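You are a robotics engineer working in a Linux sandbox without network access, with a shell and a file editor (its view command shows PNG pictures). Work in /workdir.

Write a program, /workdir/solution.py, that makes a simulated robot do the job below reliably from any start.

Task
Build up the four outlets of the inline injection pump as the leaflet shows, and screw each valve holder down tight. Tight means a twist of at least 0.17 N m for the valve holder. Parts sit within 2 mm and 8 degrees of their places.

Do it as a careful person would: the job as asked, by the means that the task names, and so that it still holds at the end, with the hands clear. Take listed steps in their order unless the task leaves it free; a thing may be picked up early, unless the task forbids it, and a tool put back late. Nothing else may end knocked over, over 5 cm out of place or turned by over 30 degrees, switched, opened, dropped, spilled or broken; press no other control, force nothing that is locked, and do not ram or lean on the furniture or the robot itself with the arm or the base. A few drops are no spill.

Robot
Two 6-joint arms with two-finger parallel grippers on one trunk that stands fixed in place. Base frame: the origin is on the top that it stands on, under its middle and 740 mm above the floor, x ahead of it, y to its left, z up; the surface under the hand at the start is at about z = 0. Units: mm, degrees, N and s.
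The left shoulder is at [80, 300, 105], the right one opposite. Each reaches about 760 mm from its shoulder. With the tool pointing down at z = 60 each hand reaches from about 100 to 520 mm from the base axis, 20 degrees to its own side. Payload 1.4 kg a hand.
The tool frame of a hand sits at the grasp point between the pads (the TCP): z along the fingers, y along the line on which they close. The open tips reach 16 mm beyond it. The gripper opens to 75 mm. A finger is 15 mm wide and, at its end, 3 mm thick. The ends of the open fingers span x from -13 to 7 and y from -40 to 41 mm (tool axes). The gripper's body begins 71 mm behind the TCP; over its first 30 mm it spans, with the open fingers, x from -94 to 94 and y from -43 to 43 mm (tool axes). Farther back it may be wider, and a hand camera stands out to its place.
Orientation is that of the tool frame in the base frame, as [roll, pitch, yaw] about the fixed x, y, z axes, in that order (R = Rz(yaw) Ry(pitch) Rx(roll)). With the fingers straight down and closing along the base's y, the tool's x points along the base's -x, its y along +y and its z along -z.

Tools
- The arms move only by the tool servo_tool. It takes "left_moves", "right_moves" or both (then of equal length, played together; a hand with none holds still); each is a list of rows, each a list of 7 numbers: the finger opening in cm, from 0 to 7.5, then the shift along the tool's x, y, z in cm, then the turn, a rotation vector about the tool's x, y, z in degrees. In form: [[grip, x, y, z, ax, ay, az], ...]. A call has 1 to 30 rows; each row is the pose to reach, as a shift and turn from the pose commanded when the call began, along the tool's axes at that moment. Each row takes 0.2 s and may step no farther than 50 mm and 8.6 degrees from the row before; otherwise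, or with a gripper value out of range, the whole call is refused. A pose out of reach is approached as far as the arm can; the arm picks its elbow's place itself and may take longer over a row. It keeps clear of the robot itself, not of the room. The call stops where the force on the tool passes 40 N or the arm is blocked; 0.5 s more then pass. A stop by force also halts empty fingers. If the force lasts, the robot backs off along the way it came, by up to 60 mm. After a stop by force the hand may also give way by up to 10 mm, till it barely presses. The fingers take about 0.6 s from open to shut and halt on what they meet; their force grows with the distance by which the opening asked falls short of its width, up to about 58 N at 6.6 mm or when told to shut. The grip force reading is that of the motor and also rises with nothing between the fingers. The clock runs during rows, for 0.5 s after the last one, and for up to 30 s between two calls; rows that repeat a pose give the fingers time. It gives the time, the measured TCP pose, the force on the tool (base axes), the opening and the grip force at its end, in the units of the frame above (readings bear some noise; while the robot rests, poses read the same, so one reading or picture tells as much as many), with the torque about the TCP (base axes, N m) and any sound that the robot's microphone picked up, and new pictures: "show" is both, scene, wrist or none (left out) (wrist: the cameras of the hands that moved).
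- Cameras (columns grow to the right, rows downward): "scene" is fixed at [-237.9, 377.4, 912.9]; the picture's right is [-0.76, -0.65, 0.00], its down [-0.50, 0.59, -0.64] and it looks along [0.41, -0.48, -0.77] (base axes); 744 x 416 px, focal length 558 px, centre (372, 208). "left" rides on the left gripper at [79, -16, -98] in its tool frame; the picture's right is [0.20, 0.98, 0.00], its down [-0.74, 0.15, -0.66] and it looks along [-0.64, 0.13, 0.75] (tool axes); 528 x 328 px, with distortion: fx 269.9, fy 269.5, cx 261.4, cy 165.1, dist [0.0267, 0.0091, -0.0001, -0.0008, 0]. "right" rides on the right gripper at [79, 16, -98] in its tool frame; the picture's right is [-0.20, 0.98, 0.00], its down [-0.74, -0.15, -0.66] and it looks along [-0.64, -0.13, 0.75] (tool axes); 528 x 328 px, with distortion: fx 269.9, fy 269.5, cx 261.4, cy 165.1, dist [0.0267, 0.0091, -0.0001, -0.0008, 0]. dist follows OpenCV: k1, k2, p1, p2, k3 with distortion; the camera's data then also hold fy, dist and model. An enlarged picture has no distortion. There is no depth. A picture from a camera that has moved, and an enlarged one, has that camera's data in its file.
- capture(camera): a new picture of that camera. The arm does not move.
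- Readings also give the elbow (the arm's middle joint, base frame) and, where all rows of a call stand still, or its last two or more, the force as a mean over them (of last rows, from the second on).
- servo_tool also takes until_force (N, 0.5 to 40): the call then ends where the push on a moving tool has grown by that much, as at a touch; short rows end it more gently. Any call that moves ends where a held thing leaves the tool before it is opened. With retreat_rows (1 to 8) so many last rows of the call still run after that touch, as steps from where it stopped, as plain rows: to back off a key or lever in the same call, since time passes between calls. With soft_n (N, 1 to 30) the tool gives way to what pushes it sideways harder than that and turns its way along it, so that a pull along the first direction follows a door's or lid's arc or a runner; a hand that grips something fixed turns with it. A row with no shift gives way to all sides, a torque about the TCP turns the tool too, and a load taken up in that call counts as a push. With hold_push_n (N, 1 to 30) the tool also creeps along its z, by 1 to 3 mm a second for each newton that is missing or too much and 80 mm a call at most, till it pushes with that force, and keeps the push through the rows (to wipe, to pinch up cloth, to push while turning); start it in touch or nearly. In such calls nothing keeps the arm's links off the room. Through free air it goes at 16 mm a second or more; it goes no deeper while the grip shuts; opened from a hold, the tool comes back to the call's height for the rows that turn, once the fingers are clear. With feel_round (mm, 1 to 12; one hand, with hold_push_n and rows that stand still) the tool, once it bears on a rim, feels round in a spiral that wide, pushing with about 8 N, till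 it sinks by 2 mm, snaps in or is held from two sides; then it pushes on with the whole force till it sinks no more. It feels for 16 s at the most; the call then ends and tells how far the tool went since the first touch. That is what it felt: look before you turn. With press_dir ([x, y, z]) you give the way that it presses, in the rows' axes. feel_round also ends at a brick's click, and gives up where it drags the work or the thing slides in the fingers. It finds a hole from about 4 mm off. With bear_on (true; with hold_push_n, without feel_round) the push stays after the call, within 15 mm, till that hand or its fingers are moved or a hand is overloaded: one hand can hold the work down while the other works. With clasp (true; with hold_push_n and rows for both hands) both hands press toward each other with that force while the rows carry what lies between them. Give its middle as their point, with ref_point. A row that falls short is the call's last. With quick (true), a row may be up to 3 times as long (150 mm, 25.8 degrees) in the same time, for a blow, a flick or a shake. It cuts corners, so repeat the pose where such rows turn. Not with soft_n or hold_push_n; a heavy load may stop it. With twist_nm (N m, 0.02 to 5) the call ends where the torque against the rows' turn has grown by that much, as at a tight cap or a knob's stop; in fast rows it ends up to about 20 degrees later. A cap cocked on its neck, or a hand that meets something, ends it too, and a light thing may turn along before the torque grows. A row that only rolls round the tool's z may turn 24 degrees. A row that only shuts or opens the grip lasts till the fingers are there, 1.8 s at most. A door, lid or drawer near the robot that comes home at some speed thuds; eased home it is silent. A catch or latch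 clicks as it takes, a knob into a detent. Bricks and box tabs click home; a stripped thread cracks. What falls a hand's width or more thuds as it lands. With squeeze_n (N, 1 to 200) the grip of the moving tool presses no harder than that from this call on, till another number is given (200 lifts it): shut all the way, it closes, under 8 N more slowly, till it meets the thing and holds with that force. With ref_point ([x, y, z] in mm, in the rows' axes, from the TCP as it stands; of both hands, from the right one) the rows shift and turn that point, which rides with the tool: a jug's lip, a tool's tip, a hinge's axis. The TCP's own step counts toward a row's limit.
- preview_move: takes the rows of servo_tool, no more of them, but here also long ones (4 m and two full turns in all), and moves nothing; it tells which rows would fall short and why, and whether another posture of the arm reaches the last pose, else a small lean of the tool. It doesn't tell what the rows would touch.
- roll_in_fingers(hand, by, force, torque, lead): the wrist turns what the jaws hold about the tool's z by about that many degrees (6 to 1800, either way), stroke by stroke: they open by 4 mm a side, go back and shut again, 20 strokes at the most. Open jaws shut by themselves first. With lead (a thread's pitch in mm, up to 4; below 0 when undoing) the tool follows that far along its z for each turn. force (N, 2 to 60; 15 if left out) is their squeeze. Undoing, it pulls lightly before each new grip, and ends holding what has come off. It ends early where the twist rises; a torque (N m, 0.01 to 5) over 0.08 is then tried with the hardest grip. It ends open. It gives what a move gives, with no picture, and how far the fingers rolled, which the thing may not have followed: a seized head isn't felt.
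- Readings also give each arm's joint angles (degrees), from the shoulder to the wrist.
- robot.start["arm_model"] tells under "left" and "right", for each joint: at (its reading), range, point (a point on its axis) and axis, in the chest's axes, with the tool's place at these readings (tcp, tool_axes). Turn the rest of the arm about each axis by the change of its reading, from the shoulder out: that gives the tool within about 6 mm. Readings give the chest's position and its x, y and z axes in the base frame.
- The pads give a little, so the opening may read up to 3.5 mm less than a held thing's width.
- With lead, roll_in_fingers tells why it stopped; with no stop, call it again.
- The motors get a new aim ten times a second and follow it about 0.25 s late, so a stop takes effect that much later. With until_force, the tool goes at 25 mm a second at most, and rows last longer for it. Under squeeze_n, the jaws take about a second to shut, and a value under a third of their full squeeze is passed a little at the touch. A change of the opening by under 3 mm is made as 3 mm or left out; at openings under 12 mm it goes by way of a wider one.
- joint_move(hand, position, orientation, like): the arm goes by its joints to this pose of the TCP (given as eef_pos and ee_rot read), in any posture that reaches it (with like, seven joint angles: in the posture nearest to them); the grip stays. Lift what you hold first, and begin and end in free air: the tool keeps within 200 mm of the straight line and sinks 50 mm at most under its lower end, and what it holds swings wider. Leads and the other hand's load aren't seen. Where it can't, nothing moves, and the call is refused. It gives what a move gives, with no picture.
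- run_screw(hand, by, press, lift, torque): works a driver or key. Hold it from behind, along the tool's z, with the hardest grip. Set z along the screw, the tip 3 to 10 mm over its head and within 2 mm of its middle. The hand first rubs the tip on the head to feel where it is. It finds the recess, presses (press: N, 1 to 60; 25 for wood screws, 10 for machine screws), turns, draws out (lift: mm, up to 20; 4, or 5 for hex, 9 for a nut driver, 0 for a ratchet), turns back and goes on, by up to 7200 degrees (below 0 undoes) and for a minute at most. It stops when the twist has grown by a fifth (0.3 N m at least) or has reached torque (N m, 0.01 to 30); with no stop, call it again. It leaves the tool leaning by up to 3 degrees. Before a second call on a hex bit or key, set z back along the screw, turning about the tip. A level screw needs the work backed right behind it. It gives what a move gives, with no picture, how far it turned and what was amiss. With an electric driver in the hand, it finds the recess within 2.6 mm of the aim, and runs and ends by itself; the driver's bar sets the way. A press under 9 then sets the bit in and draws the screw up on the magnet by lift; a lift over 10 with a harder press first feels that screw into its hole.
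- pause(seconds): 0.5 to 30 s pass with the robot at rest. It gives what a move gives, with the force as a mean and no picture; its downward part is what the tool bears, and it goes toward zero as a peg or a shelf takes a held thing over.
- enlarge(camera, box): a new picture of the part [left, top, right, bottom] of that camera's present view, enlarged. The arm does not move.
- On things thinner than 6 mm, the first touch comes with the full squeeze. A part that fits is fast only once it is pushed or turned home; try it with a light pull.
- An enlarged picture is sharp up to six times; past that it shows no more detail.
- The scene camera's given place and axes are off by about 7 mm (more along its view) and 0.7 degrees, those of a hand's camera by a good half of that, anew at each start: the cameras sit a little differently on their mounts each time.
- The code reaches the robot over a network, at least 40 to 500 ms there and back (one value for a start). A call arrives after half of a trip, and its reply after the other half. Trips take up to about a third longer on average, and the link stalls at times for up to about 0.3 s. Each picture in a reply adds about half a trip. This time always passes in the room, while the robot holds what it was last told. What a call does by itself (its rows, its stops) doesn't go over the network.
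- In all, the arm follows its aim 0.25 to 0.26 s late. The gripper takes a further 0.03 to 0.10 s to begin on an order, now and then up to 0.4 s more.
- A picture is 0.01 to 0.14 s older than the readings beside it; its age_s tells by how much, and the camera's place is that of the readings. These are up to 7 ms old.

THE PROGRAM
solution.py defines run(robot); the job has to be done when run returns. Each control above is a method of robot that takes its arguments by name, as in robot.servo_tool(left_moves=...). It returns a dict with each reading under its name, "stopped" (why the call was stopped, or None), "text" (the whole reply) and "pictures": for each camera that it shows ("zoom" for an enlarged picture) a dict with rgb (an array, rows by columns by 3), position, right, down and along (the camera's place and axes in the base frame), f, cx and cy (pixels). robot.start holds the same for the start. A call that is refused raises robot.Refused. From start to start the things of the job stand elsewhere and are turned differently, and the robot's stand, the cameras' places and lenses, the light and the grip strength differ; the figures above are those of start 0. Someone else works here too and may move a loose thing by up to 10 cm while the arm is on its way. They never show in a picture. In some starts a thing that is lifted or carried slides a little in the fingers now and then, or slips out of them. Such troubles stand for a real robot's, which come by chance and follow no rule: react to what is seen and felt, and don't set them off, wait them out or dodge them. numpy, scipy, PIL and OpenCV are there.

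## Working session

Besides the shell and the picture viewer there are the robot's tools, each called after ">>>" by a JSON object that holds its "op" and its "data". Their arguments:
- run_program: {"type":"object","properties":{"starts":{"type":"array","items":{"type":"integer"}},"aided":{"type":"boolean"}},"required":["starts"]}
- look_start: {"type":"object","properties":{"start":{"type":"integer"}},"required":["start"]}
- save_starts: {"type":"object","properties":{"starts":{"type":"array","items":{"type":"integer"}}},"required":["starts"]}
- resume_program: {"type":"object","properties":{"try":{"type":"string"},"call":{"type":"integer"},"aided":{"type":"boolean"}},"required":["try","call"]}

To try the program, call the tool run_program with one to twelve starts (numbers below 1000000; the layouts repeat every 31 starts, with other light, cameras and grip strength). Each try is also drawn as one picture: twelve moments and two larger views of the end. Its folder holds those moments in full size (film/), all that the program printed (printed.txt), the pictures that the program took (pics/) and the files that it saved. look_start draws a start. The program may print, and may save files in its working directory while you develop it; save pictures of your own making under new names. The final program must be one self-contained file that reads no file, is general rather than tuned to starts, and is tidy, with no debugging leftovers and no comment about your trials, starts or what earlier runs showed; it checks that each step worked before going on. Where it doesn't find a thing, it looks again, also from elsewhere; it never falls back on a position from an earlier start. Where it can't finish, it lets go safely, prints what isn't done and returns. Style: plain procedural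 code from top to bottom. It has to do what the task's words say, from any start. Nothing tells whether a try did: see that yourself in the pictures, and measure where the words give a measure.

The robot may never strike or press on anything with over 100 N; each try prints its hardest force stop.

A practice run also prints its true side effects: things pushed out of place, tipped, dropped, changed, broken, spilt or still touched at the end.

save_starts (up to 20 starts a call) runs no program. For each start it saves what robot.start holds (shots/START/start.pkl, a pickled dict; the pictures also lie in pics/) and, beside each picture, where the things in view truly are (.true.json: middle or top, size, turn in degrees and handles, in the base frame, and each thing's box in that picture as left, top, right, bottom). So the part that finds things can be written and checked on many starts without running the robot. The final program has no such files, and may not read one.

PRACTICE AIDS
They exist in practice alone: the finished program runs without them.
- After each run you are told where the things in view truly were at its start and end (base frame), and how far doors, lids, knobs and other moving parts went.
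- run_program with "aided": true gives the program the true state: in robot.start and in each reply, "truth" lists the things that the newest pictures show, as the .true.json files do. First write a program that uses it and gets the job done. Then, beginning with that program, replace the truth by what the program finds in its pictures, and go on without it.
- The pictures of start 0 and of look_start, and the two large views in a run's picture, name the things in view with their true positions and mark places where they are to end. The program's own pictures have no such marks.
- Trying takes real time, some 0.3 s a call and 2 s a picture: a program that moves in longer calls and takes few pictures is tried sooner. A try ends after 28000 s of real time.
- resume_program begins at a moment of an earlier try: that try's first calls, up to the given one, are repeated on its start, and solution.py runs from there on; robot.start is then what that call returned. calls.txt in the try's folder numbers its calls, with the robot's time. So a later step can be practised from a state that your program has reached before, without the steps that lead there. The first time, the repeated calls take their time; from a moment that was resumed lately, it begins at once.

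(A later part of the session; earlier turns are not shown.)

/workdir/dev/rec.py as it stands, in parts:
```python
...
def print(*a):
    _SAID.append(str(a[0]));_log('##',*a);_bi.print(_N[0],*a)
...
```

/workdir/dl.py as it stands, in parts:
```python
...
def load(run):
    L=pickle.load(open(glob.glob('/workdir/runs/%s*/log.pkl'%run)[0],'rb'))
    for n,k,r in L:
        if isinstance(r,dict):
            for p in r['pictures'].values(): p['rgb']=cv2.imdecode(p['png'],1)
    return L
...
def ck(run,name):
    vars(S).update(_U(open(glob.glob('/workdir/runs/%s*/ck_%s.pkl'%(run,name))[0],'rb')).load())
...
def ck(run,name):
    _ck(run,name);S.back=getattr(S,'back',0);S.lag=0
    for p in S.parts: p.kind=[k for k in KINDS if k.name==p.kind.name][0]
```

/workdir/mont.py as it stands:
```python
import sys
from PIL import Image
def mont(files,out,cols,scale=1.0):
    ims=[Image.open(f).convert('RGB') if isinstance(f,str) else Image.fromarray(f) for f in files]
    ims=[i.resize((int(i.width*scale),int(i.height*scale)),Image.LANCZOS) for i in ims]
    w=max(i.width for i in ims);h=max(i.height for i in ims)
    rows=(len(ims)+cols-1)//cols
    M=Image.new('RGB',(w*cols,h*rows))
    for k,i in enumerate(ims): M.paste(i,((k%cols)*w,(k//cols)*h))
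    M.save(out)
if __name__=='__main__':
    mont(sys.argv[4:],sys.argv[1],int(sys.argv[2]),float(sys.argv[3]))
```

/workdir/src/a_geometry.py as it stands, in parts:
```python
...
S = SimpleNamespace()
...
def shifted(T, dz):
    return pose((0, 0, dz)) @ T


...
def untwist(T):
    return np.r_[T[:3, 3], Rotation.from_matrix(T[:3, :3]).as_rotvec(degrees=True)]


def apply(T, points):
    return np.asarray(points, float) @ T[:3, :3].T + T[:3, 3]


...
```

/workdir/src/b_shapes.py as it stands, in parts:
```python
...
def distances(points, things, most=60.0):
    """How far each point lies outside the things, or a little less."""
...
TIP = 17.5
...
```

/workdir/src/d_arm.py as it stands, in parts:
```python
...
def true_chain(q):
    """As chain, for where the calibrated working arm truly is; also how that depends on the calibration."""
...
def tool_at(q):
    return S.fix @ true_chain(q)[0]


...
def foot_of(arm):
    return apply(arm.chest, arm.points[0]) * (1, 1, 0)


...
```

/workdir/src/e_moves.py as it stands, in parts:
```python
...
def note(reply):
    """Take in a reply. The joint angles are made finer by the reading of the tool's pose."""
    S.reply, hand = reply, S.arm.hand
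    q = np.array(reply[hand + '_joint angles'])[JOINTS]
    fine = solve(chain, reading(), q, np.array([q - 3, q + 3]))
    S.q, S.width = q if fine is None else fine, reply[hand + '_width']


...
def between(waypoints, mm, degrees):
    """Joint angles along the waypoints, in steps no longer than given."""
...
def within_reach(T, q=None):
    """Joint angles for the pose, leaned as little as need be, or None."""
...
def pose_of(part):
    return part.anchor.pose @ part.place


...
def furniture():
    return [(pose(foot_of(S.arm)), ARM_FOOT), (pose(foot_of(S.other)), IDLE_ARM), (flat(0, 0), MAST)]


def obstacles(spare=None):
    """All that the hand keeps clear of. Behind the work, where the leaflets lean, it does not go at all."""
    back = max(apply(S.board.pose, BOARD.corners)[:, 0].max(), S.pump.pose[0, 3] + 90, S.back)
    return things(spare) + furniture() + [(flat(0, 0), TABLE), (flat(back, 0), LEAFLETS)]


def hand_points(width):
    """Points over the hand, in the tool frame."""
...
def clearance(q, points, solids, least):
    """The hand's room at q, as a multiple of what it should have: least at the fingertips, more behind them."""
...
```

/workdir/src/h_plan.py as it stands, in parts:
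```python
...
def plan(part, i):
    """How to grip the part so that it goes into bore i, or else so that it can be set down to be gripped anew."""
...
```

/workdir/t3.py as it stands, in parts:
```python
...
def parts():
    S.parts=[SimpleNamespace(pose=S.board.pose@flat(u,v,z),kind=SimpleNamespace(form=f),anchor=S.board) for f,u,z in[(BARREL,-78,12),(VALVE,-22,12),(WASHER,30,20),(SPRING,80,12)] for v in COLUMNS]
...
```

```bash
cd /workdir; cat runs/025_start0/detail.txt | cut -c1-200 | tail -40; echo; grep -v ' ck$' runs/025_start1/detail.txt | cut -c1-170
```

```text
  66 ## Trouble: there is no free way.
  66 ck
  66 RECOVER [ 93. -89. 163.]
  67 ck
  67 PLAN pump barrel bore 3 (74.3 128.6 12.1 lean 0 head -74) ('tilt', 8, 'yaw', 70, 22) cpu 1.7
  67 ## Trouble: there is no free way.
  67 ck
  67 RECOVER [ 92. -88. 177.]
  68 ck
  68 PLAN pump barrel bore 3 (74.3 128.6 12.1 lean 0 head -74) ('tilt', 8, 'yaw', 150, 22) cpu 1.9
  68 ## Trouble: there is no free way.
  68 ck
  68 RECOVER [ 93. -88. 192.]
  69 ck
  69 PLAN pump barrel bore 3 (74.3 128.6 12.1 lean 0 head -74) ('tilt', 8, 'yaw', 130, 22) cpu 3.9
  69 ## Trouble: there is no free way.
  69 ck
  69 RECOVER [ 92. -88. 207.]
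  70 ck
  70 PLAN pump barrel bore 3 (74.3 128.6 12.1 lean 0 head -74) ('tilt', 8, 'yaw', 90, 22) cpu 3.8
  70 ## Trouble: there is no free way.
  70 ck
  70 RECOVER [ 92. -85. 215.]
  71 ck
  71 PLAN pump barrel bore 3 (74.3 128.6 12.1 lean 0 head -74) ('tilt', 16, 'yaw', -110, 22) cpu 3.8
  71 ## Trouble: there is no free way.
  71 ck
  71 RECOVER [ 92. -84. 215.]
  72 ck
  72 PLAN pump barrel bore 3 (74.3 128.6 12.1 lean 0 head -74) ('tilt', 16, 'yaw', -150, 22) cpu 3.7
  72 ## Trouble: there is no free way.
  72 ck
  72 RECOVER [ 92. -84. 216.]
  73 ck
  73 PLAN pump barrel bore 3 (74.3 128.6 12.1 lean 0 head -74) ('tilt', 8, 'yaw', 50, 22) cpu 3.5
  73 ## Trouble: there is no free way.
  73 ck
  73 RECOVER [ 92. -84. 216.]
  73 ## dev limit
  73 ## clock 235.8 pics 37 real s 248 cpu 83

  25      locate parts board 3 [ 0.2 -0.1 -0.2 -0.  -0.1 -0. ] 0.83 2550
  25      locate parts board 3 [-0.3 -0.2  0.1 -0.   0.  -0. ] 0.8 2340
  25      locate parts board 3 [-0.2  0.3 -0.2  0.1 -0.1  0.1] 0.8 2492
  25      locate parts board 3 [-0.1 -0.2  0.2 -0.1  0.1 -0. ] 0.8 2352
  25      locate pump 3 [-0.1 -0.2  0.1 -0.   0.2  0.1] 0.91 425
  25      locate pump 3 [ 0.7 -0.2  0.7 -0.  -0.1 -0.2] 0.76 360
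  25      locate parts board 3 [-2.4  3.7  1.7  0.4  0.2  0. ] 0.55 650
  25      locate pump 3 [-0.  -0.2  0.1 -0.1 -0.1  0.1] 0.93 453
  25      locate pump 3 [ 0.6  0.1 -0.7 -0.  -0.2 -0.1] 0.92 484
  40   examine [ 180. -425.   26.]
  46     identify valve holder (178.4 -423.6 -0.2 lean 0 head 40) 0.73 cpu 2.5
  46 examined [ 180. -425.   26.] ('valve holder', '(178.4 -423.6 -0.2 lean 0 head 40)', None)
  46   examine [ 280. -715.    8.]
  53     identify valve holder (269.2 -712.2 0.2 lean 0 head 36) 0.8 cpu 2.3
  53 examined [ 280. -715.    8.] ('valve holder', '(269.2 -712.2 0.2 lean 0 head 36)', None)
  53   examine [ 140. -560.   26.]
  61     identify valve holder (141.9 -558.6 0.9 lean 0 head 25) 0.73 cpu 2.2
  61 examined [ 140. -560.   26.] ('valve holder', '(141.9 -558.6 0.9 lean 0 head 25)', None)
  61   examine [ 190. -540.   26.]
  69     identify valve holder (192.7 -541.2 0.4 lean 0 head -5) 0.74 cpu 2.1
  69 examined [ 190. -540.   26.] ('valve holder', '(192.7 -541.2 0.4 lean 0 head -5)', None)
  69   searched 14 cpu 16.5 missing []
  69 survey [-0.2 -0.  -1.  -1.5  0.9  0.6 -0.   0.1  0.2  0.2  0.5  0.  -0.6  0.1 -0.7 -0.2  0.3 -0.1  0.2  0.3 -0.6] (278.4 -543.6 125.5 lean 0 head -90) (366.1 -255.4 
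  69 PLAN pump barrel bore 3 (295.1 -180.6 12.0 lean 0 head -87) ('tilt', 16, 'yaw', 110, 22) cpu 3.3
  72     watch [ 0.   0.2  0.   0.3 -0.2  0.1] 0.89 288 err [ -4.    0.6 -19.    0.1   0.3   0. ]
  75     watch [-0.   0.   0.1  0.1 -0.2 -0.4] 0.85 274 err [ 0.2 -0.3  1.3 -0.1 -0.1 -0.1]
  77     watch [-0.   0.1  0.   0.1 -0.1 -0.2] 0.84 278 err [-0.2  1.5  0.5 -0.  -0.  -0.2]
  79     watch [-0.  -0.   0.   0.  -0.1 -0.5] 0.86 282 err [-0.8 -0.3  0.1  0.   0.1 -0. ]
  81     watch [-0.1 -0.   0.   0.1  0.  -0.1] 0.85 278 err [-0.1 -0.3  0.3 -0.1 -0.1 -0.1]
  83     watch [-0.2  0.4  0.  -0.   0.1  0.3] 0.82 174 err [-0.1 -0.2  0.4  0.  -0.1 -0.2]
  84   taken [-0.4  0.1  0.3  0.1  0.2  0.1] 21.1
  90     foot [-1.4 -0.6 -0.1] held [ 0.2 -0.1 -0.2 -0.4  0.5  0. ] 0.69 [0.4, -0.8, -0.8] 21.1
  92     foot [-1.1 -0.3  0.9] held [ 0.3 -0.1 -0.3 -0.4  0.5 -0. ] 0.73 [0.0, 0.8, 0.3] 21.1
  94     foot [ 0.   0.3 -1.9] held [ 0.5 -0.1 -0.4 -0.3  0.5 -0. ] 0.68 [0.9, -0.7, 0.2] 21.1
  97     foot [ 0.8 -1.2  2.8] held [ 0.3 -0.1 -0.3 -0.3  0.6 -0. ] 0.7 [0.5, -1.5, -0.3] 21.1
  99     foot [ 0.4 -0.   4.1] held [ 0.4 -0.1 -0.3 -0.3  0.6 -0. ] 0.73 [-0.2, 1.4, -1.8] 21.1
 101     foot [-0.9 -0.9 -4.8] held [ 0.1 -0.1 -0.1 -0.2  0.7  0. ] 0.69 [0.5, -2.2, 0.0] 21.1
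 103     foot [  0.7   0.3 -18.2] held [-0.2 -0.   0.1 -0.2  0.8  0. ] 0.71 [-0.5, 0.4, -1.9] 21.1
 105     foot [  0.   -0.2 -27.1] held [-0.1 -0.1 -0.  -0.3  0.8 -0. ] 0.71 [1.0, -0.5, -0.2] 21.1
 111     sits [-0.5  0.1 -0.7  0.4  0.1  0. ] 0.88 166
 111   SITS pump barrel 3 clock 281.4
 111 PLAN pump barrel bore 2 (339.7 -178.6 12.0 lean 0 head -87) ('tilt', 12, 'yaw', 110, 22) cpu 2.7
 115     watch [ 0.1  0.1  0.   0.3 -0.3  0. ] 0.88 286 err [ -3.9  -0.4 -16.8   0.3   0.6   0.3]
 118     watch [ 0.   0.   0.   0.1 -0.1  2.6] 0.87 286 err [ 0.3 -1.1 -0.3  0.   0.2  0.1]
 120     watch [ 0.  -0.  -0.   0.   0.  -1.2] 0.86 284 err [ 0.4 -0.8  0.   0.1  0.1  0.2]
 122     watch [ 0.   0.1 -0.   0.1  0.1 -1.2] 0.87 284 err [ 0.3  0.4  0.8  0.   0.2 -0. ]
 124     watch [-0.   0.2  0.  -0.  -0.2 -0.9] 0.84 182 err [ 0.3  0.3  0.7 -0.2  0.1 -1.2]
 125   taken [ 0.4 -0.   0.8 -0.1 -0.2 -2.1] 21.1
 131     foot [-1.  -0.2  1. ] held [ 0.  -0.1 -0.1 -0.9  0.5 -0. ] 0.74 [-0.6, 1.0, -0.9] 21.1
 133     foot [ 0.1 -1.1  1.5] held [-0.1 -0.   0.  -0.7  0.6 -0. ] 0.73 [0.3, -0.4, -1.0] 21.1
 135     HOLD CHANGED [-1.7 -0.3  0.6 -0.4  1.3 -0. ] [-0.7  0.1  0.5 -0.4  1.3 -0. ] 0.72
 135     foot [ 0.  -1.8 -3.3] held [-0.7  0.1  0.5 -0.4  1.3 -0. ] 0.72 [-0.1, -1.0, 1.0] 21.1
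 137     foot [  0.5   1.1 -19.1] held [ 0.2 -0.  -0.1 -0.  -0.4  0. ] 0.74 [-0.7, 1.0, -1.8] 21.1
 139     foot [  0.7   0.3 -19.6] held [ 0.2 -0.  -0.1  0.  -0.4  0. ] 0.74 [-0.3, -0.1, 0.4] 21.1
 141     foot [ -1.   -1.  -26.2] held [ 0.2 -0.1 -0.1 -0.2 -0.5 -0. ] 0.72 [0.9, -1.4, 0.2] 21.1
 147     sits [ 0.  -0.1 -0.4  0.5 -0.  -0. ] 0.9 154
 147   SITS pump barrel 2 clock 345.1
 147 PLAN pump barrel bore 1 (384.5 -176.5 12.0 lean 0 head -87) ('tilt', 8, 'yaw', 110, 22) cpu 1.9
 151     watch [ 0.1  0.1  0.   0.2 -0.4  7. ] 0.86 286 err [ -3.4  -1.8 -21.6   0.3  -0.3   0.2]
 154     watch [ 0.1  0.   0.1  0.1 -0.4 -2.4] 0.86 286 err [ 1.3  1.   1.2 -0.2  0.4 -0.2]
 156     watch [-0.   0.  -0.   0.1  0.1  3.5] 0.86 286 err [-0.3 -0.7 -0.8 -0.  -0.3 -0.2]
 158     watch [ 0.  -0.  -0.  -0.   0.  -4.4] 0.86 288 err [-0.3 -0.5 -0.3 -0.  -0.   0. ]
 160     watch [ 0.1 -0.2  0.   0.3 -0.1  0.3] 0.85 184 err [-0.2 -0.4 -0.3 -0.6 -0.1 -4.4]
 161   taken [-0.1  0.1 -0.3  0.2 -0.1 -4.1] 21.1
 161 ## set aside pump barrel 8
 165     HOLD CHANGED [-1.3 -0.1 -0.  -0.2  1.7 -0. ] [ 0.   0.  -0.  -0.2  1.7 -0. ] 0.86
 168   examine [  55. -540.   24.]
 175     identify pump barrel (54.9 -538.2 0.1 lean 0 head -0) 0.82 cpu 1.6
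 175 ## examined [  55. -540.   24.] ('pump barrel', '(54.9 -538.2 0.1 lean 0 head -0)', None)
 175 PLAN pump barrel bore 1 (54.9 -538.2 0.1 lean 0 head -0) ('tilt', 8, 'yaw', -90, 22) cpu 1.8
 178     watch [-0.2  0.4  0.4 -0.5  0.2 -0. ] 0.89 370 err [ -5.1   0.5 -30.3  -0.    0.2  -0.4]
 181     watch [-0.8 -0.   0.3 -0.1  0.1 -0.4] 0.86 380 err [-0.2  0.9  0.4 -0.   0.1  0.2]
 183     watch [-0.1 -0.1 -0.  -0.1 -0.   0.3] 0.88 378 err [-1.1 -0.2 -0.2 -0.  -0.   0.1]
 185     watch [ 0.   0.1 -0.1 -0.  -0.   0.3] 0.89 380 err [ 0.9 -0.2  0.5 -0.1  0.1  0. ]
 187     watch [ 0.1 -0.1  0.2  0.  -0.4  0.3] 0.87 274 err [-0.3 -0.1 -0.4 -0.   0.   0.3]
 188   taken [-0.1  0.2 -0.2  0.3 -0.   0.6] 21.1
 193     foot [ 0.3 -0.7  1.7] held [ 0.2 -0.  -0.3  0.2  0.3  0. ] 0.77 [0.6, -0.3, 1.1] 21.1
 195     foot [-0.1 -0.7 -2.9] held [ 0.2 -0.  -0.3  0.1  0.2  0. ] 0.73 [0.0, -0.2, -0.5] 21.1
 197     foot [ -0.7   1.7 -20.7] held [-0.2  0.   0.1 -0.1  0.7 -0. ] 0.74 [-0.1, -0.1, 0.4] 21.1
 199     foot [ -0.2   1.6 -20.7] held [-0.3  0.1  0.2  0.   0.7 -0. ] 0.75 [-0.7, 0.7, -1.1] 21.1
 201     foot [ -0.3  -0.  -26.8] held [-0.3  0.   0.2 -0.3  0.6 -0. ] 0.75 [0.7, 0.1, 0.0] 21.1
 207     sits [ 0.1 -0.6 -0.2 -0.4 -0.3  0. ] 0.88 146
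 207   SITS pump barrel 1 clock 457.4
 207 PLAN pump barrel bore 0 (429.2 -173.5 12.0 lean 0 head -87) ('tilt', 8, 'yaw', 110, 22) cpu 1.6
 211     watch [ 0.1  0.1  0.   0.2 -0.3  0.1] 0.9 286 err [ -3.3  -0.3 -21.3   0.4  -0.1   0. ]
 214     watch [-0.   0.1  0.   0.1  0.   5.9] 0.86 286 err [-0.8  1.2 -1.  -0.1 -0.3 -0.3]
 216     watch [-0.  -0.  -0.  -0.   0.1 -0.3] 0.87 288 err [-0.5 -0.5 -1.3 -0.  -0.2  0. ]
 218     watch [-0.   0.  -0.   0.   0.1 -1.1] 0.86 288 err [ 0.1  0.1  0.1 -0.3  0.1 -0. ]
 220     watch [ 0.   0.2  0.   0.1 -0.3 -1.5] 0.83 186 err [-0.  -0.  -0.3 -0.5 -0.1 -1.1]
 221   taken [ 0.2 -0.3 -0.2 -0.4 -0.2 -2.7] 21.1
 227     foot [ 0.7 -0.3  2.9] held [ 0.3 -0.  -0.3 -0.4  0.2 -0. ] 0.72 [-0.1, 0.0, 0.0] 21.1
 229     HOLD CHANGED [-1.3 -0.2  0.5 -0.4  1.  -0. ] [-0.6  0.1  0.5 -0.4  1.  -0. ] 0.69
 229     foot [-0.2 -1.6 -3.5] held [-0.6  0.1  0.5 -0.4  1.  -0. ] 0.69 [0.9, -0.7, -1.0] 21.1
 231     foot [ -0.5   0.2 -19.6] held [-0.  -0.   0.1  0.1 -0.1 -0. ] 0.73 [-0.1, 0.0, -1.7] 21.1
 233     foot [ -0.4  -0.7 -25.5] held [ 0.  -0.  -0.  -0.1 -0.1 -0. ] 0.72 [0.8, -0.9, -0.3] 21.1
 239     sits [-0.2 -0.1 -1.1  0.6  0.3  0. ] 0.88 158
 239   SITS pump barrel 0 clock 513.7
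 239 PLAN delivery valve bore 3 (296.9 -235.8 12.0 lean 0 head -87) ('tilt', 8, 'yaw', 100, 14) cpu 1.5
 243     watch [ 0.   0.  -0.  -0.  -0.1 -0.3] 0.79 432 err [ -7.6  -0.1 -50.9   0.4   0.2  -0. ]
 246     watch [ 0.   0.  -0.   0.1 -0.   0.2] 0.74 346 err [-1.5 -0.2  1.3 -0.1  0.   0. ]
 248     watch [ 0.   0.  -0.   0.   0.1  0.7] 0.74 354 err [-1.4  0.3 -0.3 -0.1 -0.  -0.2]
 250     watch [ 0.   0.  -0.   0.1  0.   0.5] 0.75 360 err [-1.  -0.4 -0.1 -0.2 -0.2  0.1]
 252     watch [ 0.   0.  -0.   0.   0.   0.5] 0.72 338 err [-0.1  0.3  0.5  0.2  0.   0.1]
 254     watch [ 0.1 -0.3 -0.  -0.2 -0.1 -0.1] 0.66 250 err [-0.1  0.1  0.5  0.3 -0.   0.4]
 255   taken [-0.1 -0.   0.5  0.1 -0.1  0.4] 12.8
 261     foot [0.4 1.3 1.2] held [ 0.3 -0.1 -0.4 -0.3  0.1 -0. ] 0.53 [0.1, -0.3, -1.0] 12.8
 263     foot [-0.   0.4  1.4] held [ 0.4 -0.1 -0.4 -0.4 -0.  -0. ] 0.51 [1.2, -1.8, -0.1] 12.8
 265     foot [ 0.1  0.5 -2.6] held [-0.1  0.   0.  -0.1  0.7 -0. ] 0.51 [0.2, -1.0, 0.5] 12.8
 271     sits [-0.4 -0.2 -1.3 -0.1  0.1  0. ] 0.93 344
 271   SITS delivery valve 3 clock 568.6
 271 PLAN delivery valve bore 2 (341.6 -233.5 12.0 lean 0 head -87) ('tilt', -4, 'yaw', 100, 14) cpu 1.2
 275     watch [ 0.2 -0.   0.  -0.  -0.  -0. ] 0.01 444 err [  2.2  -0.3 -52.1   0.3  -0.5   0.1]
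 275 ## Trouble: a delivery valve is not where it was.
 275 RECOVER [ 343. -233.   71.]
 277   examine [ 351. -238.   23.]
 284     identify delivery valve (383.2 -231.5 30.9 lean 142 head 179) 0.16 cpu 1.5
 284 ## examined [ 351. -238.   23.] None
 320   looked again 14 of 14
 320   examine [ 300. -210.   20.]
 328     identify delivery valve (298.9 -209.1 10.8 lean 0 head 0) 0.87 cpu 2.3
 328 ## examined [ 300. -210.   20.] ('delivery valve', '(298.9 -209.1 10.8 lean 0 head 0)', None)
 328   searched 14 cpu 4.5 missing []
 328 PLAN delivery valve bore 2 (298.9 -209.1 10.8 lean 0 head 0) ('tilt', -4, 'yaw', -80, 14) cpu 0.6
 332     watch [ 0.  -0.3  0.  -0.  -0.2  0. ] 0.63 248 err [  3.7  -0.3 -51.8  -0.2  -0.1  -0.2]
 335     watch [-0.  -0.3 -0.   0.  -0.1  0. ] 0.56 140 err [ 0.2  0.4 -0.6  0.1  0.1 -0. ]
 337     watch [-0.3 -0.2  0.   0.   0.   0. ] 0.5 80 err [ 0.5  0.4 -0.7  0.2  0.1 -0.1]
 338   taken [ 0.7 -0.1 -0.7  0.2 -0.1 -0. ] 12.8
 343     HOLD CHANGED [-0.8  0.1  1.3 -0.2 -0.  -0. ] [-0.8  0.2  1.3 -0.2 -0.  -0. ] 0.67
 345     foot [-0.8  0.3  1.7] held [-0.3  0.1  0.6 -0.2 -0.2 -0. ] 0.72 [-1.0, 0.1, -0.3] 12.8
 347     foot [0.1 0.5 2.6] held [-0.3  0.1  0.6 -0.3 -0.2 -0. ] 0.7 [1.5, -0.3, 0.0] 12.8
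 349     foot [-0.6 -0.2 -3.6] held [-0.2  0.   0.2 -0.1  0.2 -0. ] 0.7 [1.5, -1.3, 0.6] 12.8
 356     sits [-0.2 -0.3 -1.4 -0.2  0.   0. ] 0.94 354
 356   SITS delivery valve 2 clock 787.1
 356 PLAN delivery valve bore 1 (386.7 -231.4 11.9 lean 0 head -87) ('tilt', 0, 'yaw', 100, 14) cpu 0.6
 360     watch [ 0.   0.  -0.  -0.  -0.2  0.5] 0.8 442 err [  0.8  -2.1 -51.6   0.5   0.2  -0. ]
 363     watch [-0.   0.   0.   0.1  0.1  0.1] 0.77 370 err [ 0.3 -0.2 -0.2  0.1  0.3 -0.1]
 365     watch [-0. -0.  0. -0.  0. -0.] 0.69 260 err [ 0.4 -0.  -0.3  0.3  0.2 -0.1]
 366   taken [ 0.5  0.  -0.3  0.3 -0.2 -0.1] 12.8
 371     foot [ 0.1 -0.1  1.8] held [-0.4  0.1  0.8 -0.5 -0.6 -0. ] 0.64 [1.4, -0.6, -0.3] 12.8
 373     foot [ 0.1 -0.5 -3. ] held [-0.3  0.1  0.6 -0.2 -0.3 -0. ] 0.52 [0.3, -0.9, 0.5] 12.8
 380     sits [ 0.2  0.  -1.4 -0.1 -0.   0. ] 0.93 348
 380   SITS delivery valve 1 clock 830.9
 380 PLAN delivery valve bore 0 (431.8 -229.0 12.0 lean 0 head -87) ('tilt', 0, 'yaw', 160, 14) cpu 0.4
 384     watch [ 0.1  0.  -0.  -0.  -0.2 -0. ] 0.83 442 err [ -0.    0.2 -52.1   0.3   0.    0.2]
 387     watch [ 0.1  0.1  0.   0.  -0.1 -0.4] 0.75 350 err [ 1.4  0.1 -0.  -0.1 -0.1  0.2]
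 389     watch [ 0.   0.   0.  -0.  -0.  -0.5] 0.76 364 err [-0.2 -1.2 -0.3  0.2  0.1  0.1]
 391     watch [ 0.   0.   0.   0.  -0.1 -0.5] 0.75 360 err [ 1.5 -0.4 -0.  -0.   0.2  0.1]
 393     watch [ 0.  -0.   0.  -0.1  0.  -1.8] 0.76 370 err [-0.4 -0.1 -0.3 -0.1  0.1  0.1]
 395     watch [ 0.1  0.   0.  -0.1  0.  -1.3] 0.72 262 err [-0.3  0.1 -0.5 -0.   0.  -1.7]
 396   taken [-0.3 -0.1 -0.4  0.   0.  -3. ] 12.8
 401     foot [ 0.5 -0.6  2.5] held [-0.5  0.2  0.9  0.  -0.5 -0. ] 0.47 [1.5, 0.3, -0.3] 12.8
 403     foot [ 0.6  0.  -3.3] held [-0.4  0.2  0.9  0.3 -0.5  0. ] 0.49 [0.6, -0.3, 0.2] 12.8
 409     sits [-0.2 -0.1 -1.7 -0.1 -0.  -0. ] 0.93 352
 409   SITS delivery valve 0 clock 883.1
 409 PLAN copper washer bore 3 (299.5 -287.9 20.0 lean 0 head -87) ('tilt', 0, 'yaw', 160, 22) cpu 3.3
 413     watch [ 0.1  0.  -0.  -0.1  0.1 -0. ] 0.89 216 err [  1.7  -0.6 -52.1   0.1   0.1   0. ]
 416     watch [-0.   0.  -0.  -0.1 -0.   0.1] 0.9 214 err [ 1.1  0.4 -1.2 -0.1  0.3 -0. ]
 418     watch [-0.   0.  -0.  -0.   0.   0.1] 0.88 216 err [ 0.9 -0.8 -0.3  0.  -0.1 -0. ]
 420     watch [-0.   0.  -0.  -0.  -0.   0.1] 0.89 214 err [ 1.2  0.2 -0.3  0.1  0.1 -0. ]
 422     watch [ 0.   0.  -0.  -0.  -0.   0.2] 0.89 214 err [ 0.3  0.4  0.2  0.1  0.  -0. ]
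 424     watch [ 0.   0.1 -0.  -0.   0.  -0. ] 0.87 152 err [ 0.1 -0.1  0.4  0.2 -0.   0.1]
 425   taken [0.2 0.  0.4 0.2 0.  0. ] 20.9
 425 ## set aside copper washer 0
 432   examine [  55. -540.    5.]
 439     identify copper washer (53.8 -538.4 -1.1 lean 0 head -0) 0.84 cpu 0.5
 439 ## examined [  55. -540.    5.] ('copper washer', '(53.8 -538.4 -1.1 lean 0 head -0)', None)
 439 PLAN copper washer bore 3 (53.8 -538.4 -1.1 lean 0 head -0) None cpu 1.6
 439 ## Trouble: a copper washer lies where the fingers cannot get at it.
 439 RECOVER [  70. -557.   77.]
 440 PLAN copper washer bore 3 (53.8 -538.4 -1.1 lean 0 head -0) None cpu 1.6
 440 ## Trouble: a copper washer lies where the fingers cannot get at it.
 440 RECOVER [  69. -558.   91.]
 441 PLAN copper washer bore 3 (53.8 -538.4 -1.1 lean 0 head -0) None cpu 1.5
 441 ## Trouble: a copper washer lies where the fingers cannot get at it.
 441 RECOVER [  70. -557.  105.]
 442 PLAN copper washer bore 3 (53.8 -538.4 -1.1 lean 0 head -0) None cpu 1.5
 442 ## Trouble: a copper washer lies where the fingers cannot get at it.
 442 RECOVER [  70. -557.  105.]
 443 PLAN copper washer bore 3 (53.8 -538.4 -1.1 lean 0 head -0) None cpu 1.6
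 443 ## Trouble: a copper washer lies where the fingers cannot get at it.
 443 RECOVER [  70. -557.  105.]
 444 PLAN copper washer bore 3 (53.8 -538.4 -1.1 lean 0 head -0) None cpu 1.6
 444 ## Trouble: a copper washer lies where the fingers cannot get at it.
 444 RECOVER [  70. -557.  105.]
 445 PLAN copper washer bore 3 (53.8 -538.4 -1.1 lean 0 head -0) None cpu 1.6
 445 ## Trouble: a copper washer lies where the fingers cannot get at it.
 445 RECOVER [  70. -557.  105.]
 445 ## dev limit
 445 ## clock 964.0 pics 271 real s 937 cpu 118
```

View /workdir/runs/025_start0/film.png

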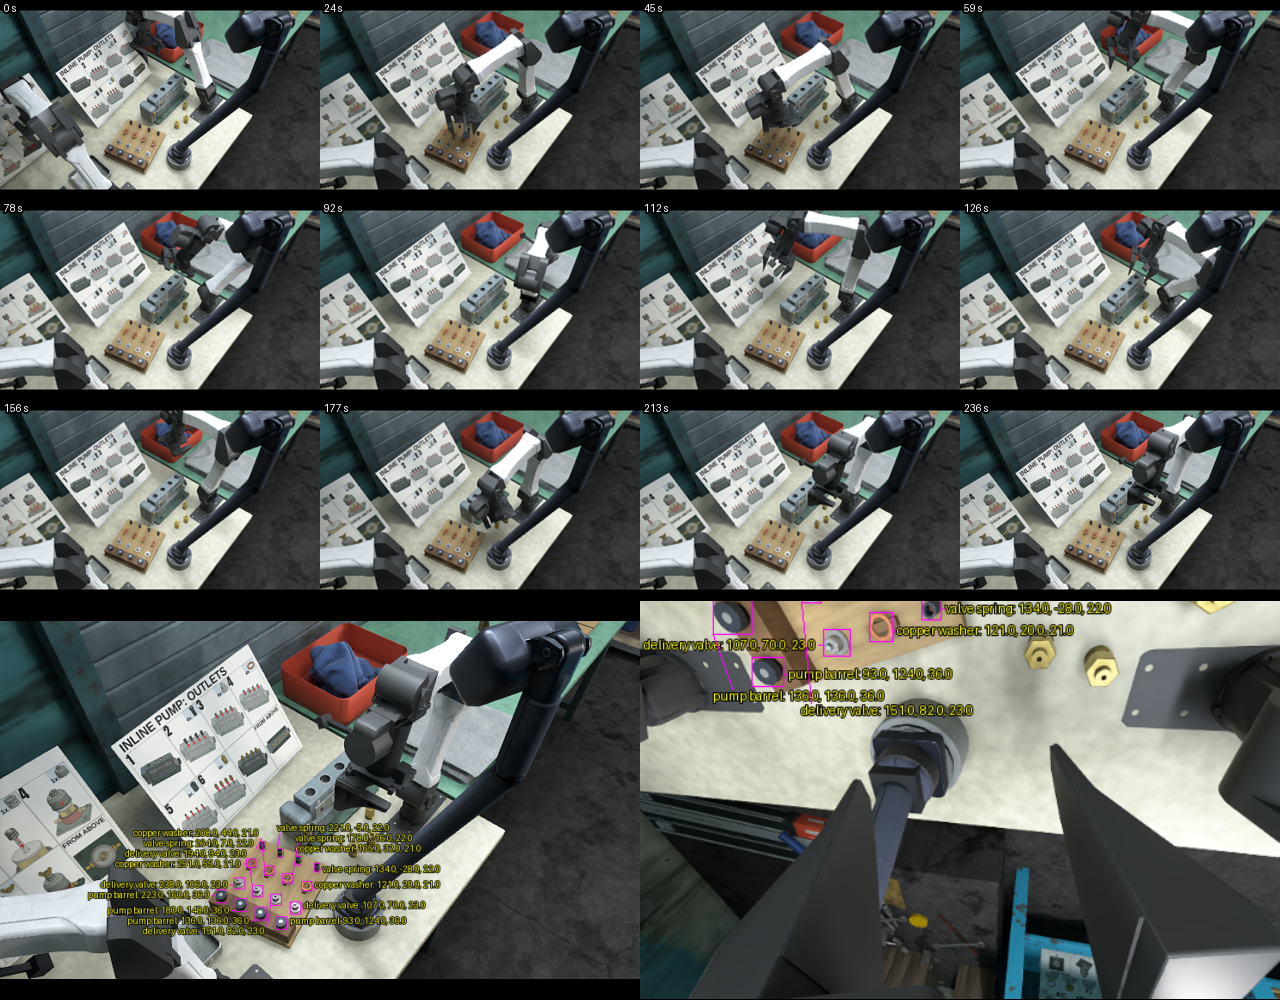

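View /workdir/runs/025_start1/film.png

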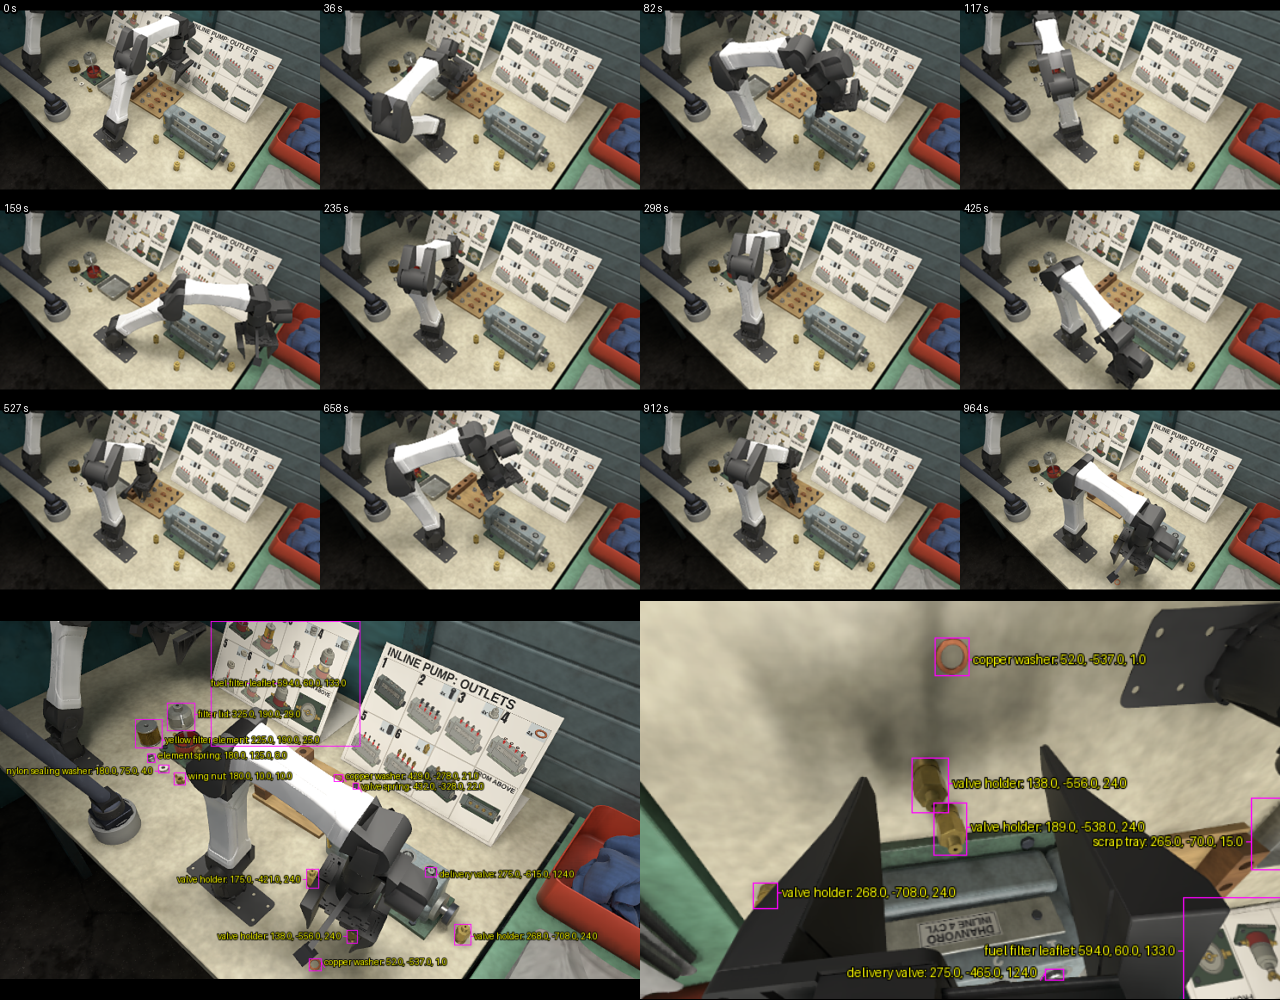

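```bash
cd /workdir; cat dl.py; cat py.sh; cat ed.py; ls runs/025_start0; head -40 runs/025_start0/detail.txt | cut -c1-250
```

```text
import pickle,glob,time,sys
exec(''.join(open(f).read() for f in sorted(glob.glob('/workdir/src/[a-y]_*.py'))))
from mont import mont
np.set_printoptions(linewidth=200,suppress=True)
def load(run):
    L=pickle.load(open(glob.glob('/workdir/runs/%s*/log.pkl'%run)[0],'rb'))
    for n,k,r in L:
        if isinstance(r,dict):
            for p in r['pictures'].values(): p['rgb']=cv2.imdecode(p['png'],1)
    return L
def draw(pic,things,others=[],s=2,im=None,col=(255,0,255)):
    if im is None: im=cv2.resize(pic.rgb,None,fx=s,fy=s,interpolation=cv2.INTER_CUBIC)
    p,w=seen_edges(pic,things,others)
    for u in (project(pic,p)+.5)*s-.5: cv2.circle(im,(int(u[0]*16),int(u[1]*16)),12,col,-1,cv2.LINE_AA,4)
    return im
def sheet(L,calls,out='/tmp/m1.png',cols=3,scale=1):
    ims=[]
    for c in calls:
        for p in L[c][2]['pictures'].values():
            im=p['rgb'].copy();cv2.putText(im,str(c),(4,14),0,.5,(255,0,255),2);ims.append(im)
    mont(ims,out,cols,scale)
def track(L,show=None):
    begin(SimpleNamespace(start=L[0][2]));C=reading();out=[]
    for i,(n,k,r) in enumerate(L):
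        if n!='servo_tool' or isinstance(r,str) or 'right_moves' not in k: continue
        q0=S.q;note(r);rows=np.array(k['right_moves']);path=[C@twist(x[1:]*(10,10,10,1,1,1)) for x in rows];C=path[-1]
        if r['stopped']: C=reading()
        qs=[];q=q0
        for P in path:
            z=solve(chain,P,q,S.arm.limits+[[-20],[20]]);q=q if z is None else z;qs.append(q)
        out.append((i,q0,np.array(qs),S.q))
        if show and i in show: print(i,len(rows),r['clock'],reading()[:3,3],'e',(reading()[:3,3]-C[:3,3]).round(1),'dq',(S.q-qs[-1]).round(2),'last',(qs[-1]-qs[max(-len(qs),-6)]).round(2),r['right_force'],r['right_width'],r['right_grip_force'],(r['stopped'] or '')[:40])
    return out
class _U(pickle.Unpickler):
    def persistent_load(s,n): return None if n=='robot' else KINDS[int(n[1])] if n[0]=='K' else globals()[n]
def ck(run,name):
    vars(S).update(_U(open(glob.glob('/workdir/runs/%s*/ck_%s.pkl'%(run,name))[0],'rb')).load())
def pics_at(L,c):
    "hand pictures of call c (a move with show) and of the enlargements that follow"
    k=c
    while 'right_eef_pos' not in L[k][2]: k-=1
    note(L[k][2]);out=[]
    for j in range(c,len(L)):
        if j>c and L[j][0] not in('enlarge','capture'): break
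        for n,p in L[j][2]['pictures'].items():
            if n=='right' or n=='zoom' and L[j][1]['camera']=='right': out.append(hand_picture(p,S.q,S.width))
    return out
_ck=ck
def ck(run,name):
    _ck(run,name);S.back=getattr(S,'back',0);S.lag=0
    for p in S.parts: p.kind=[k for k in KINDS if k.name==p.kind.name][0]
#!/bin/bash
cd /workdir; PYTHONPATH=$PYTHONPATH:/workdir python3 "$@"
def sub(f,a,b):
    f='/workdir/src/'+f if '/' not in f else f
    s=open(f).read();assert s.count(a)==1,(f,s.count(a),a[:60]);open(f,'w').write(s.replace(a,b))
def redo(f,name,new):
    "replace the top-level function name by new text ('' removes it)"
    import re
    f='/workdir/src/'+f if '/' not in f else f
    s=open(f).read();m=re.search(r'^(@[^\n]*\n)?def %s\(.*?(?=^\S|\Z)'%name,s,re.S|re.M);assert m,name
    open(f,'w').write(s[:m.start()]+(new.strip('\n')+'\n\n\n' if new else '')+s[m.end():])
calls.txt
ck_66.pkl
ck_67.pkl
ck_68.pkl
ck_69.pkl
ck_70.pkl
ck_71.pkl
ck_72.pkl
ck_73.pkl
ck_e36.pkl
ck_e43.pkl
ck_e51.pkl
ck_e58.pkl
detail.txt
film
film.png
log.pkl
pics
printed.txt
solution.py
  23      locate parts board 3 [ 0.   0.3 -0.4  0.   0.1 -0. ] 0.83 2126
  23      locate parts board 3 [ 0.9 -0.6 -0.  -0.1 -0.2 -0.1] 0.86 1915
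  23      locate parts board 3 [-0.2 -0.  -0.1 -0.2  0.2 -0.2] 0.8 2102
  23      locate parts board 3 [ 0.4 -0.3  0.2 -0.2 -0.1  0. ] 0.8 2139
  23      locate pump 3 [-2.   2.9  2.2  1.2  0.5  0.2] 0.85 307
  23      locate pump 3 [ 0.7 -0.7 -0.6 -0.2  0.1  0. ] 0.91 336
  23      locate pump 3 [-0.1  0.8  0.8  0.2 -0.3  0.1] 0.76 322
  23      locate pump 3 [-0.4 -0.5 -0.5 -0.   0.2 -0.1] 0.89 397
  23      locate parts board 3 [-0.1  1.9  1.1  0.4  0.1  0.2] 0.65 1949
  36 ck
  36   examine [ 125. -225.   26.]
  43     identify valve holder (123.5 -222.9 0.3 lean 0 head -1) 0.76 cpu 2.3
  43 examined [ 125. -225.   26.] ('valve holder', '(123.5 -222.9 0.3 lean 0 head -1)', None)
  43 ck
  43   examine [ 235. -350.   26.]
  51     identify valve holder (238.6 -349.2 0.5 lean 0 head 25) 0.75 cpu 2.1
  51 examined [ 235. -350.   26.] ('valve holder', '(238.6 -349.2 0.5 lean 0 head 25)', None)
  51 ck
  51   examine [  85. -110.   26.]
  58     identify valve holder (86.7 -114.6 0.3 lean 0 head 33) 0.77 cpu 2.3
  58 examined [  85. -110.   26.] ('valve holder', '(86.7 -114.6 0.3 lean 0 head 33)', None)
  58 ck
  58   examine [  75. -165.   26.]
  66     identify valve holder (72.9 -163.3 0.7 lean 0 head 29) 0.74 cpu 2.0
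  66 examined [  75. -165.   26.] ('valve holder', '(72.9 -163.3 0.7 lean 0 head 29)', None)
  66   searched 14 cpu 16.7 missing []
  66 survey [-0.1  0.1 -0.8  3.2 -1.7  1.8 -0.   0.1  0.2  0.2  0.8  0.  -0.8 -0.1  0.5 -0.  -0.5  0.1 -2.2 -0.2 -0.4] (210.8 -185.6 125.9 lean 0 head -89) (160.5 72.0 0.1 lean 0 head -74) cpu 50
  66 ck
  66 PLAN pump barrel bore 3 (74.3 128.6 12.1 lean 0 head -74) ('tilt', 8, 'yaw', 110, 22) cpu 1.5
  66 ## Trouble: there is no free way.
  66 ck
  66 RECOVER [ 93. -89. 163.]
  67 ck
  67 PLAN pump barrel bore 3 (74.3 128.6 12.1 lean 0 head -74) ('tilt', 8, 'yaw', 70, 22) cpu 1.7
  67 ## Trouble: there is no free way.
  67 ck
  67 RECOVER [ 92. -88. 177.]
  68 ck
  68 PLAN pump barrel bore 3 (74.3 128.6 12.1 lean 0 head -74) ('tilt', 8, 'yaw', 150, 22) cpu 1.9
  68 ## Trouble: there is no free way.
```

```bash
cd /workdir; cat > t11.py <<'E'
from dl import *
L=load('025_start0');ck('025_start0','66');S.robot=SimpleNamespace(start=L[0][2]);note(L[65][2] if 'right_eef_pos' in L[65][2] else L[64][2])
print(S.q,foot_of(S.arm),foot_of(S.other))
part=S.parts[0];print(pose_of(part)[:3,3])
turn,hold,width=plan(part,3)
k=part.kind
over = max(apply(pose_of(part), k.form.corners)[:, 2].max() + 10, 70) - apply(pose_of(part) @ turn @ hold, (0, 0, TIP))[2]
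G=shifted(pose_of(part)@turn@hold,over);goal=within_reach(G);print(goal,untwist(inv(G)@tool_at(goal)).round(1))
points, solids = hand_points(75), obstacles()
start=S.q;ends = [tool_at(q) for q in (start, goal)]
def why(q):
    T, joints = true_chain(q)[:2]
    p, upper = apply(S.fix @ T, points), joints[2] - joints[1]
    along = np.clip((p - joints[1]) @ upper / (upper @ upper), 0, 1)
    own = min(norm(p - joints[1] - np.outer(along, upper), axis=1).min() - 36, distances(p, furniture()[:1]).min())
    d=[distances(p,[s]).min() for s in solids]
    f=[distances(np.linspace(joints[2], joints[4], 12), [s]).min() - 32 for s in solids]
    return T[:3,3].round(),'own',round(own),'hand',int(np.argmin(d))-len(solids),round(min(d)),'fore',int(np.argmin(f))-len(solids),round(min(f))
for height in (0, 100, 160, 205, 245, 265):
    tops = [q if T[2, 3] >= height else within_reach(shifted(T, height - T[2, 3]), q) for q, T in zip((start, goal), ends)]
    if any(q is None for q in tops): print(height,'none');continue
    qs=tops[:1] + between(tops, 14, 8);c=[clearance(q, points, solids, 9) for q in qs];print(height,round(min(c),2),why(qs[np.argmin(c)]))
E
./py.sh t11.py
```

```text
[ 94.95246461 -25.27853255 112.50317806  76.91829528  94.33656577 -96.03825047] [  60.1 -300.     0. ] [ 60.1 300.    0. ]
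[ 74.25773658 128.55193738  12.0608023 ]
[85.36965612 35.32553217 63.61870134 76.33809762 98.8785899  87.43602999] [-0.  0.  0.  0.  0. -0.]
0 -1.66 (array([ 73., -18., 164.]), 'own', 60, 'hand', -3, -24, 'fore', -3, 5)
100 -1.67 (array([ 73., -19., 171.]), 'own', 60, 'hand', -3, -24, 'fore', -3, 5)
160 -1.62 (array([ 86., -54., 197.]), 'own', 60, 'hand', -3, -22, 'fore', -3, -3)
205 -1.61 (array([ 83., -50., 218.]), 'own', 60, 'hand', -3, -23, 'fore', -3, 1)
245 -1.63 (array([ 74., -36., 252.]), 'own', 60, 'hand', -3, -22, 'fore', -3, 1)
265 -1.7 (array([ 73., -36., 269.]), 'own', 60, 'hand', -3, -22, 'fore', -3, 4)
```

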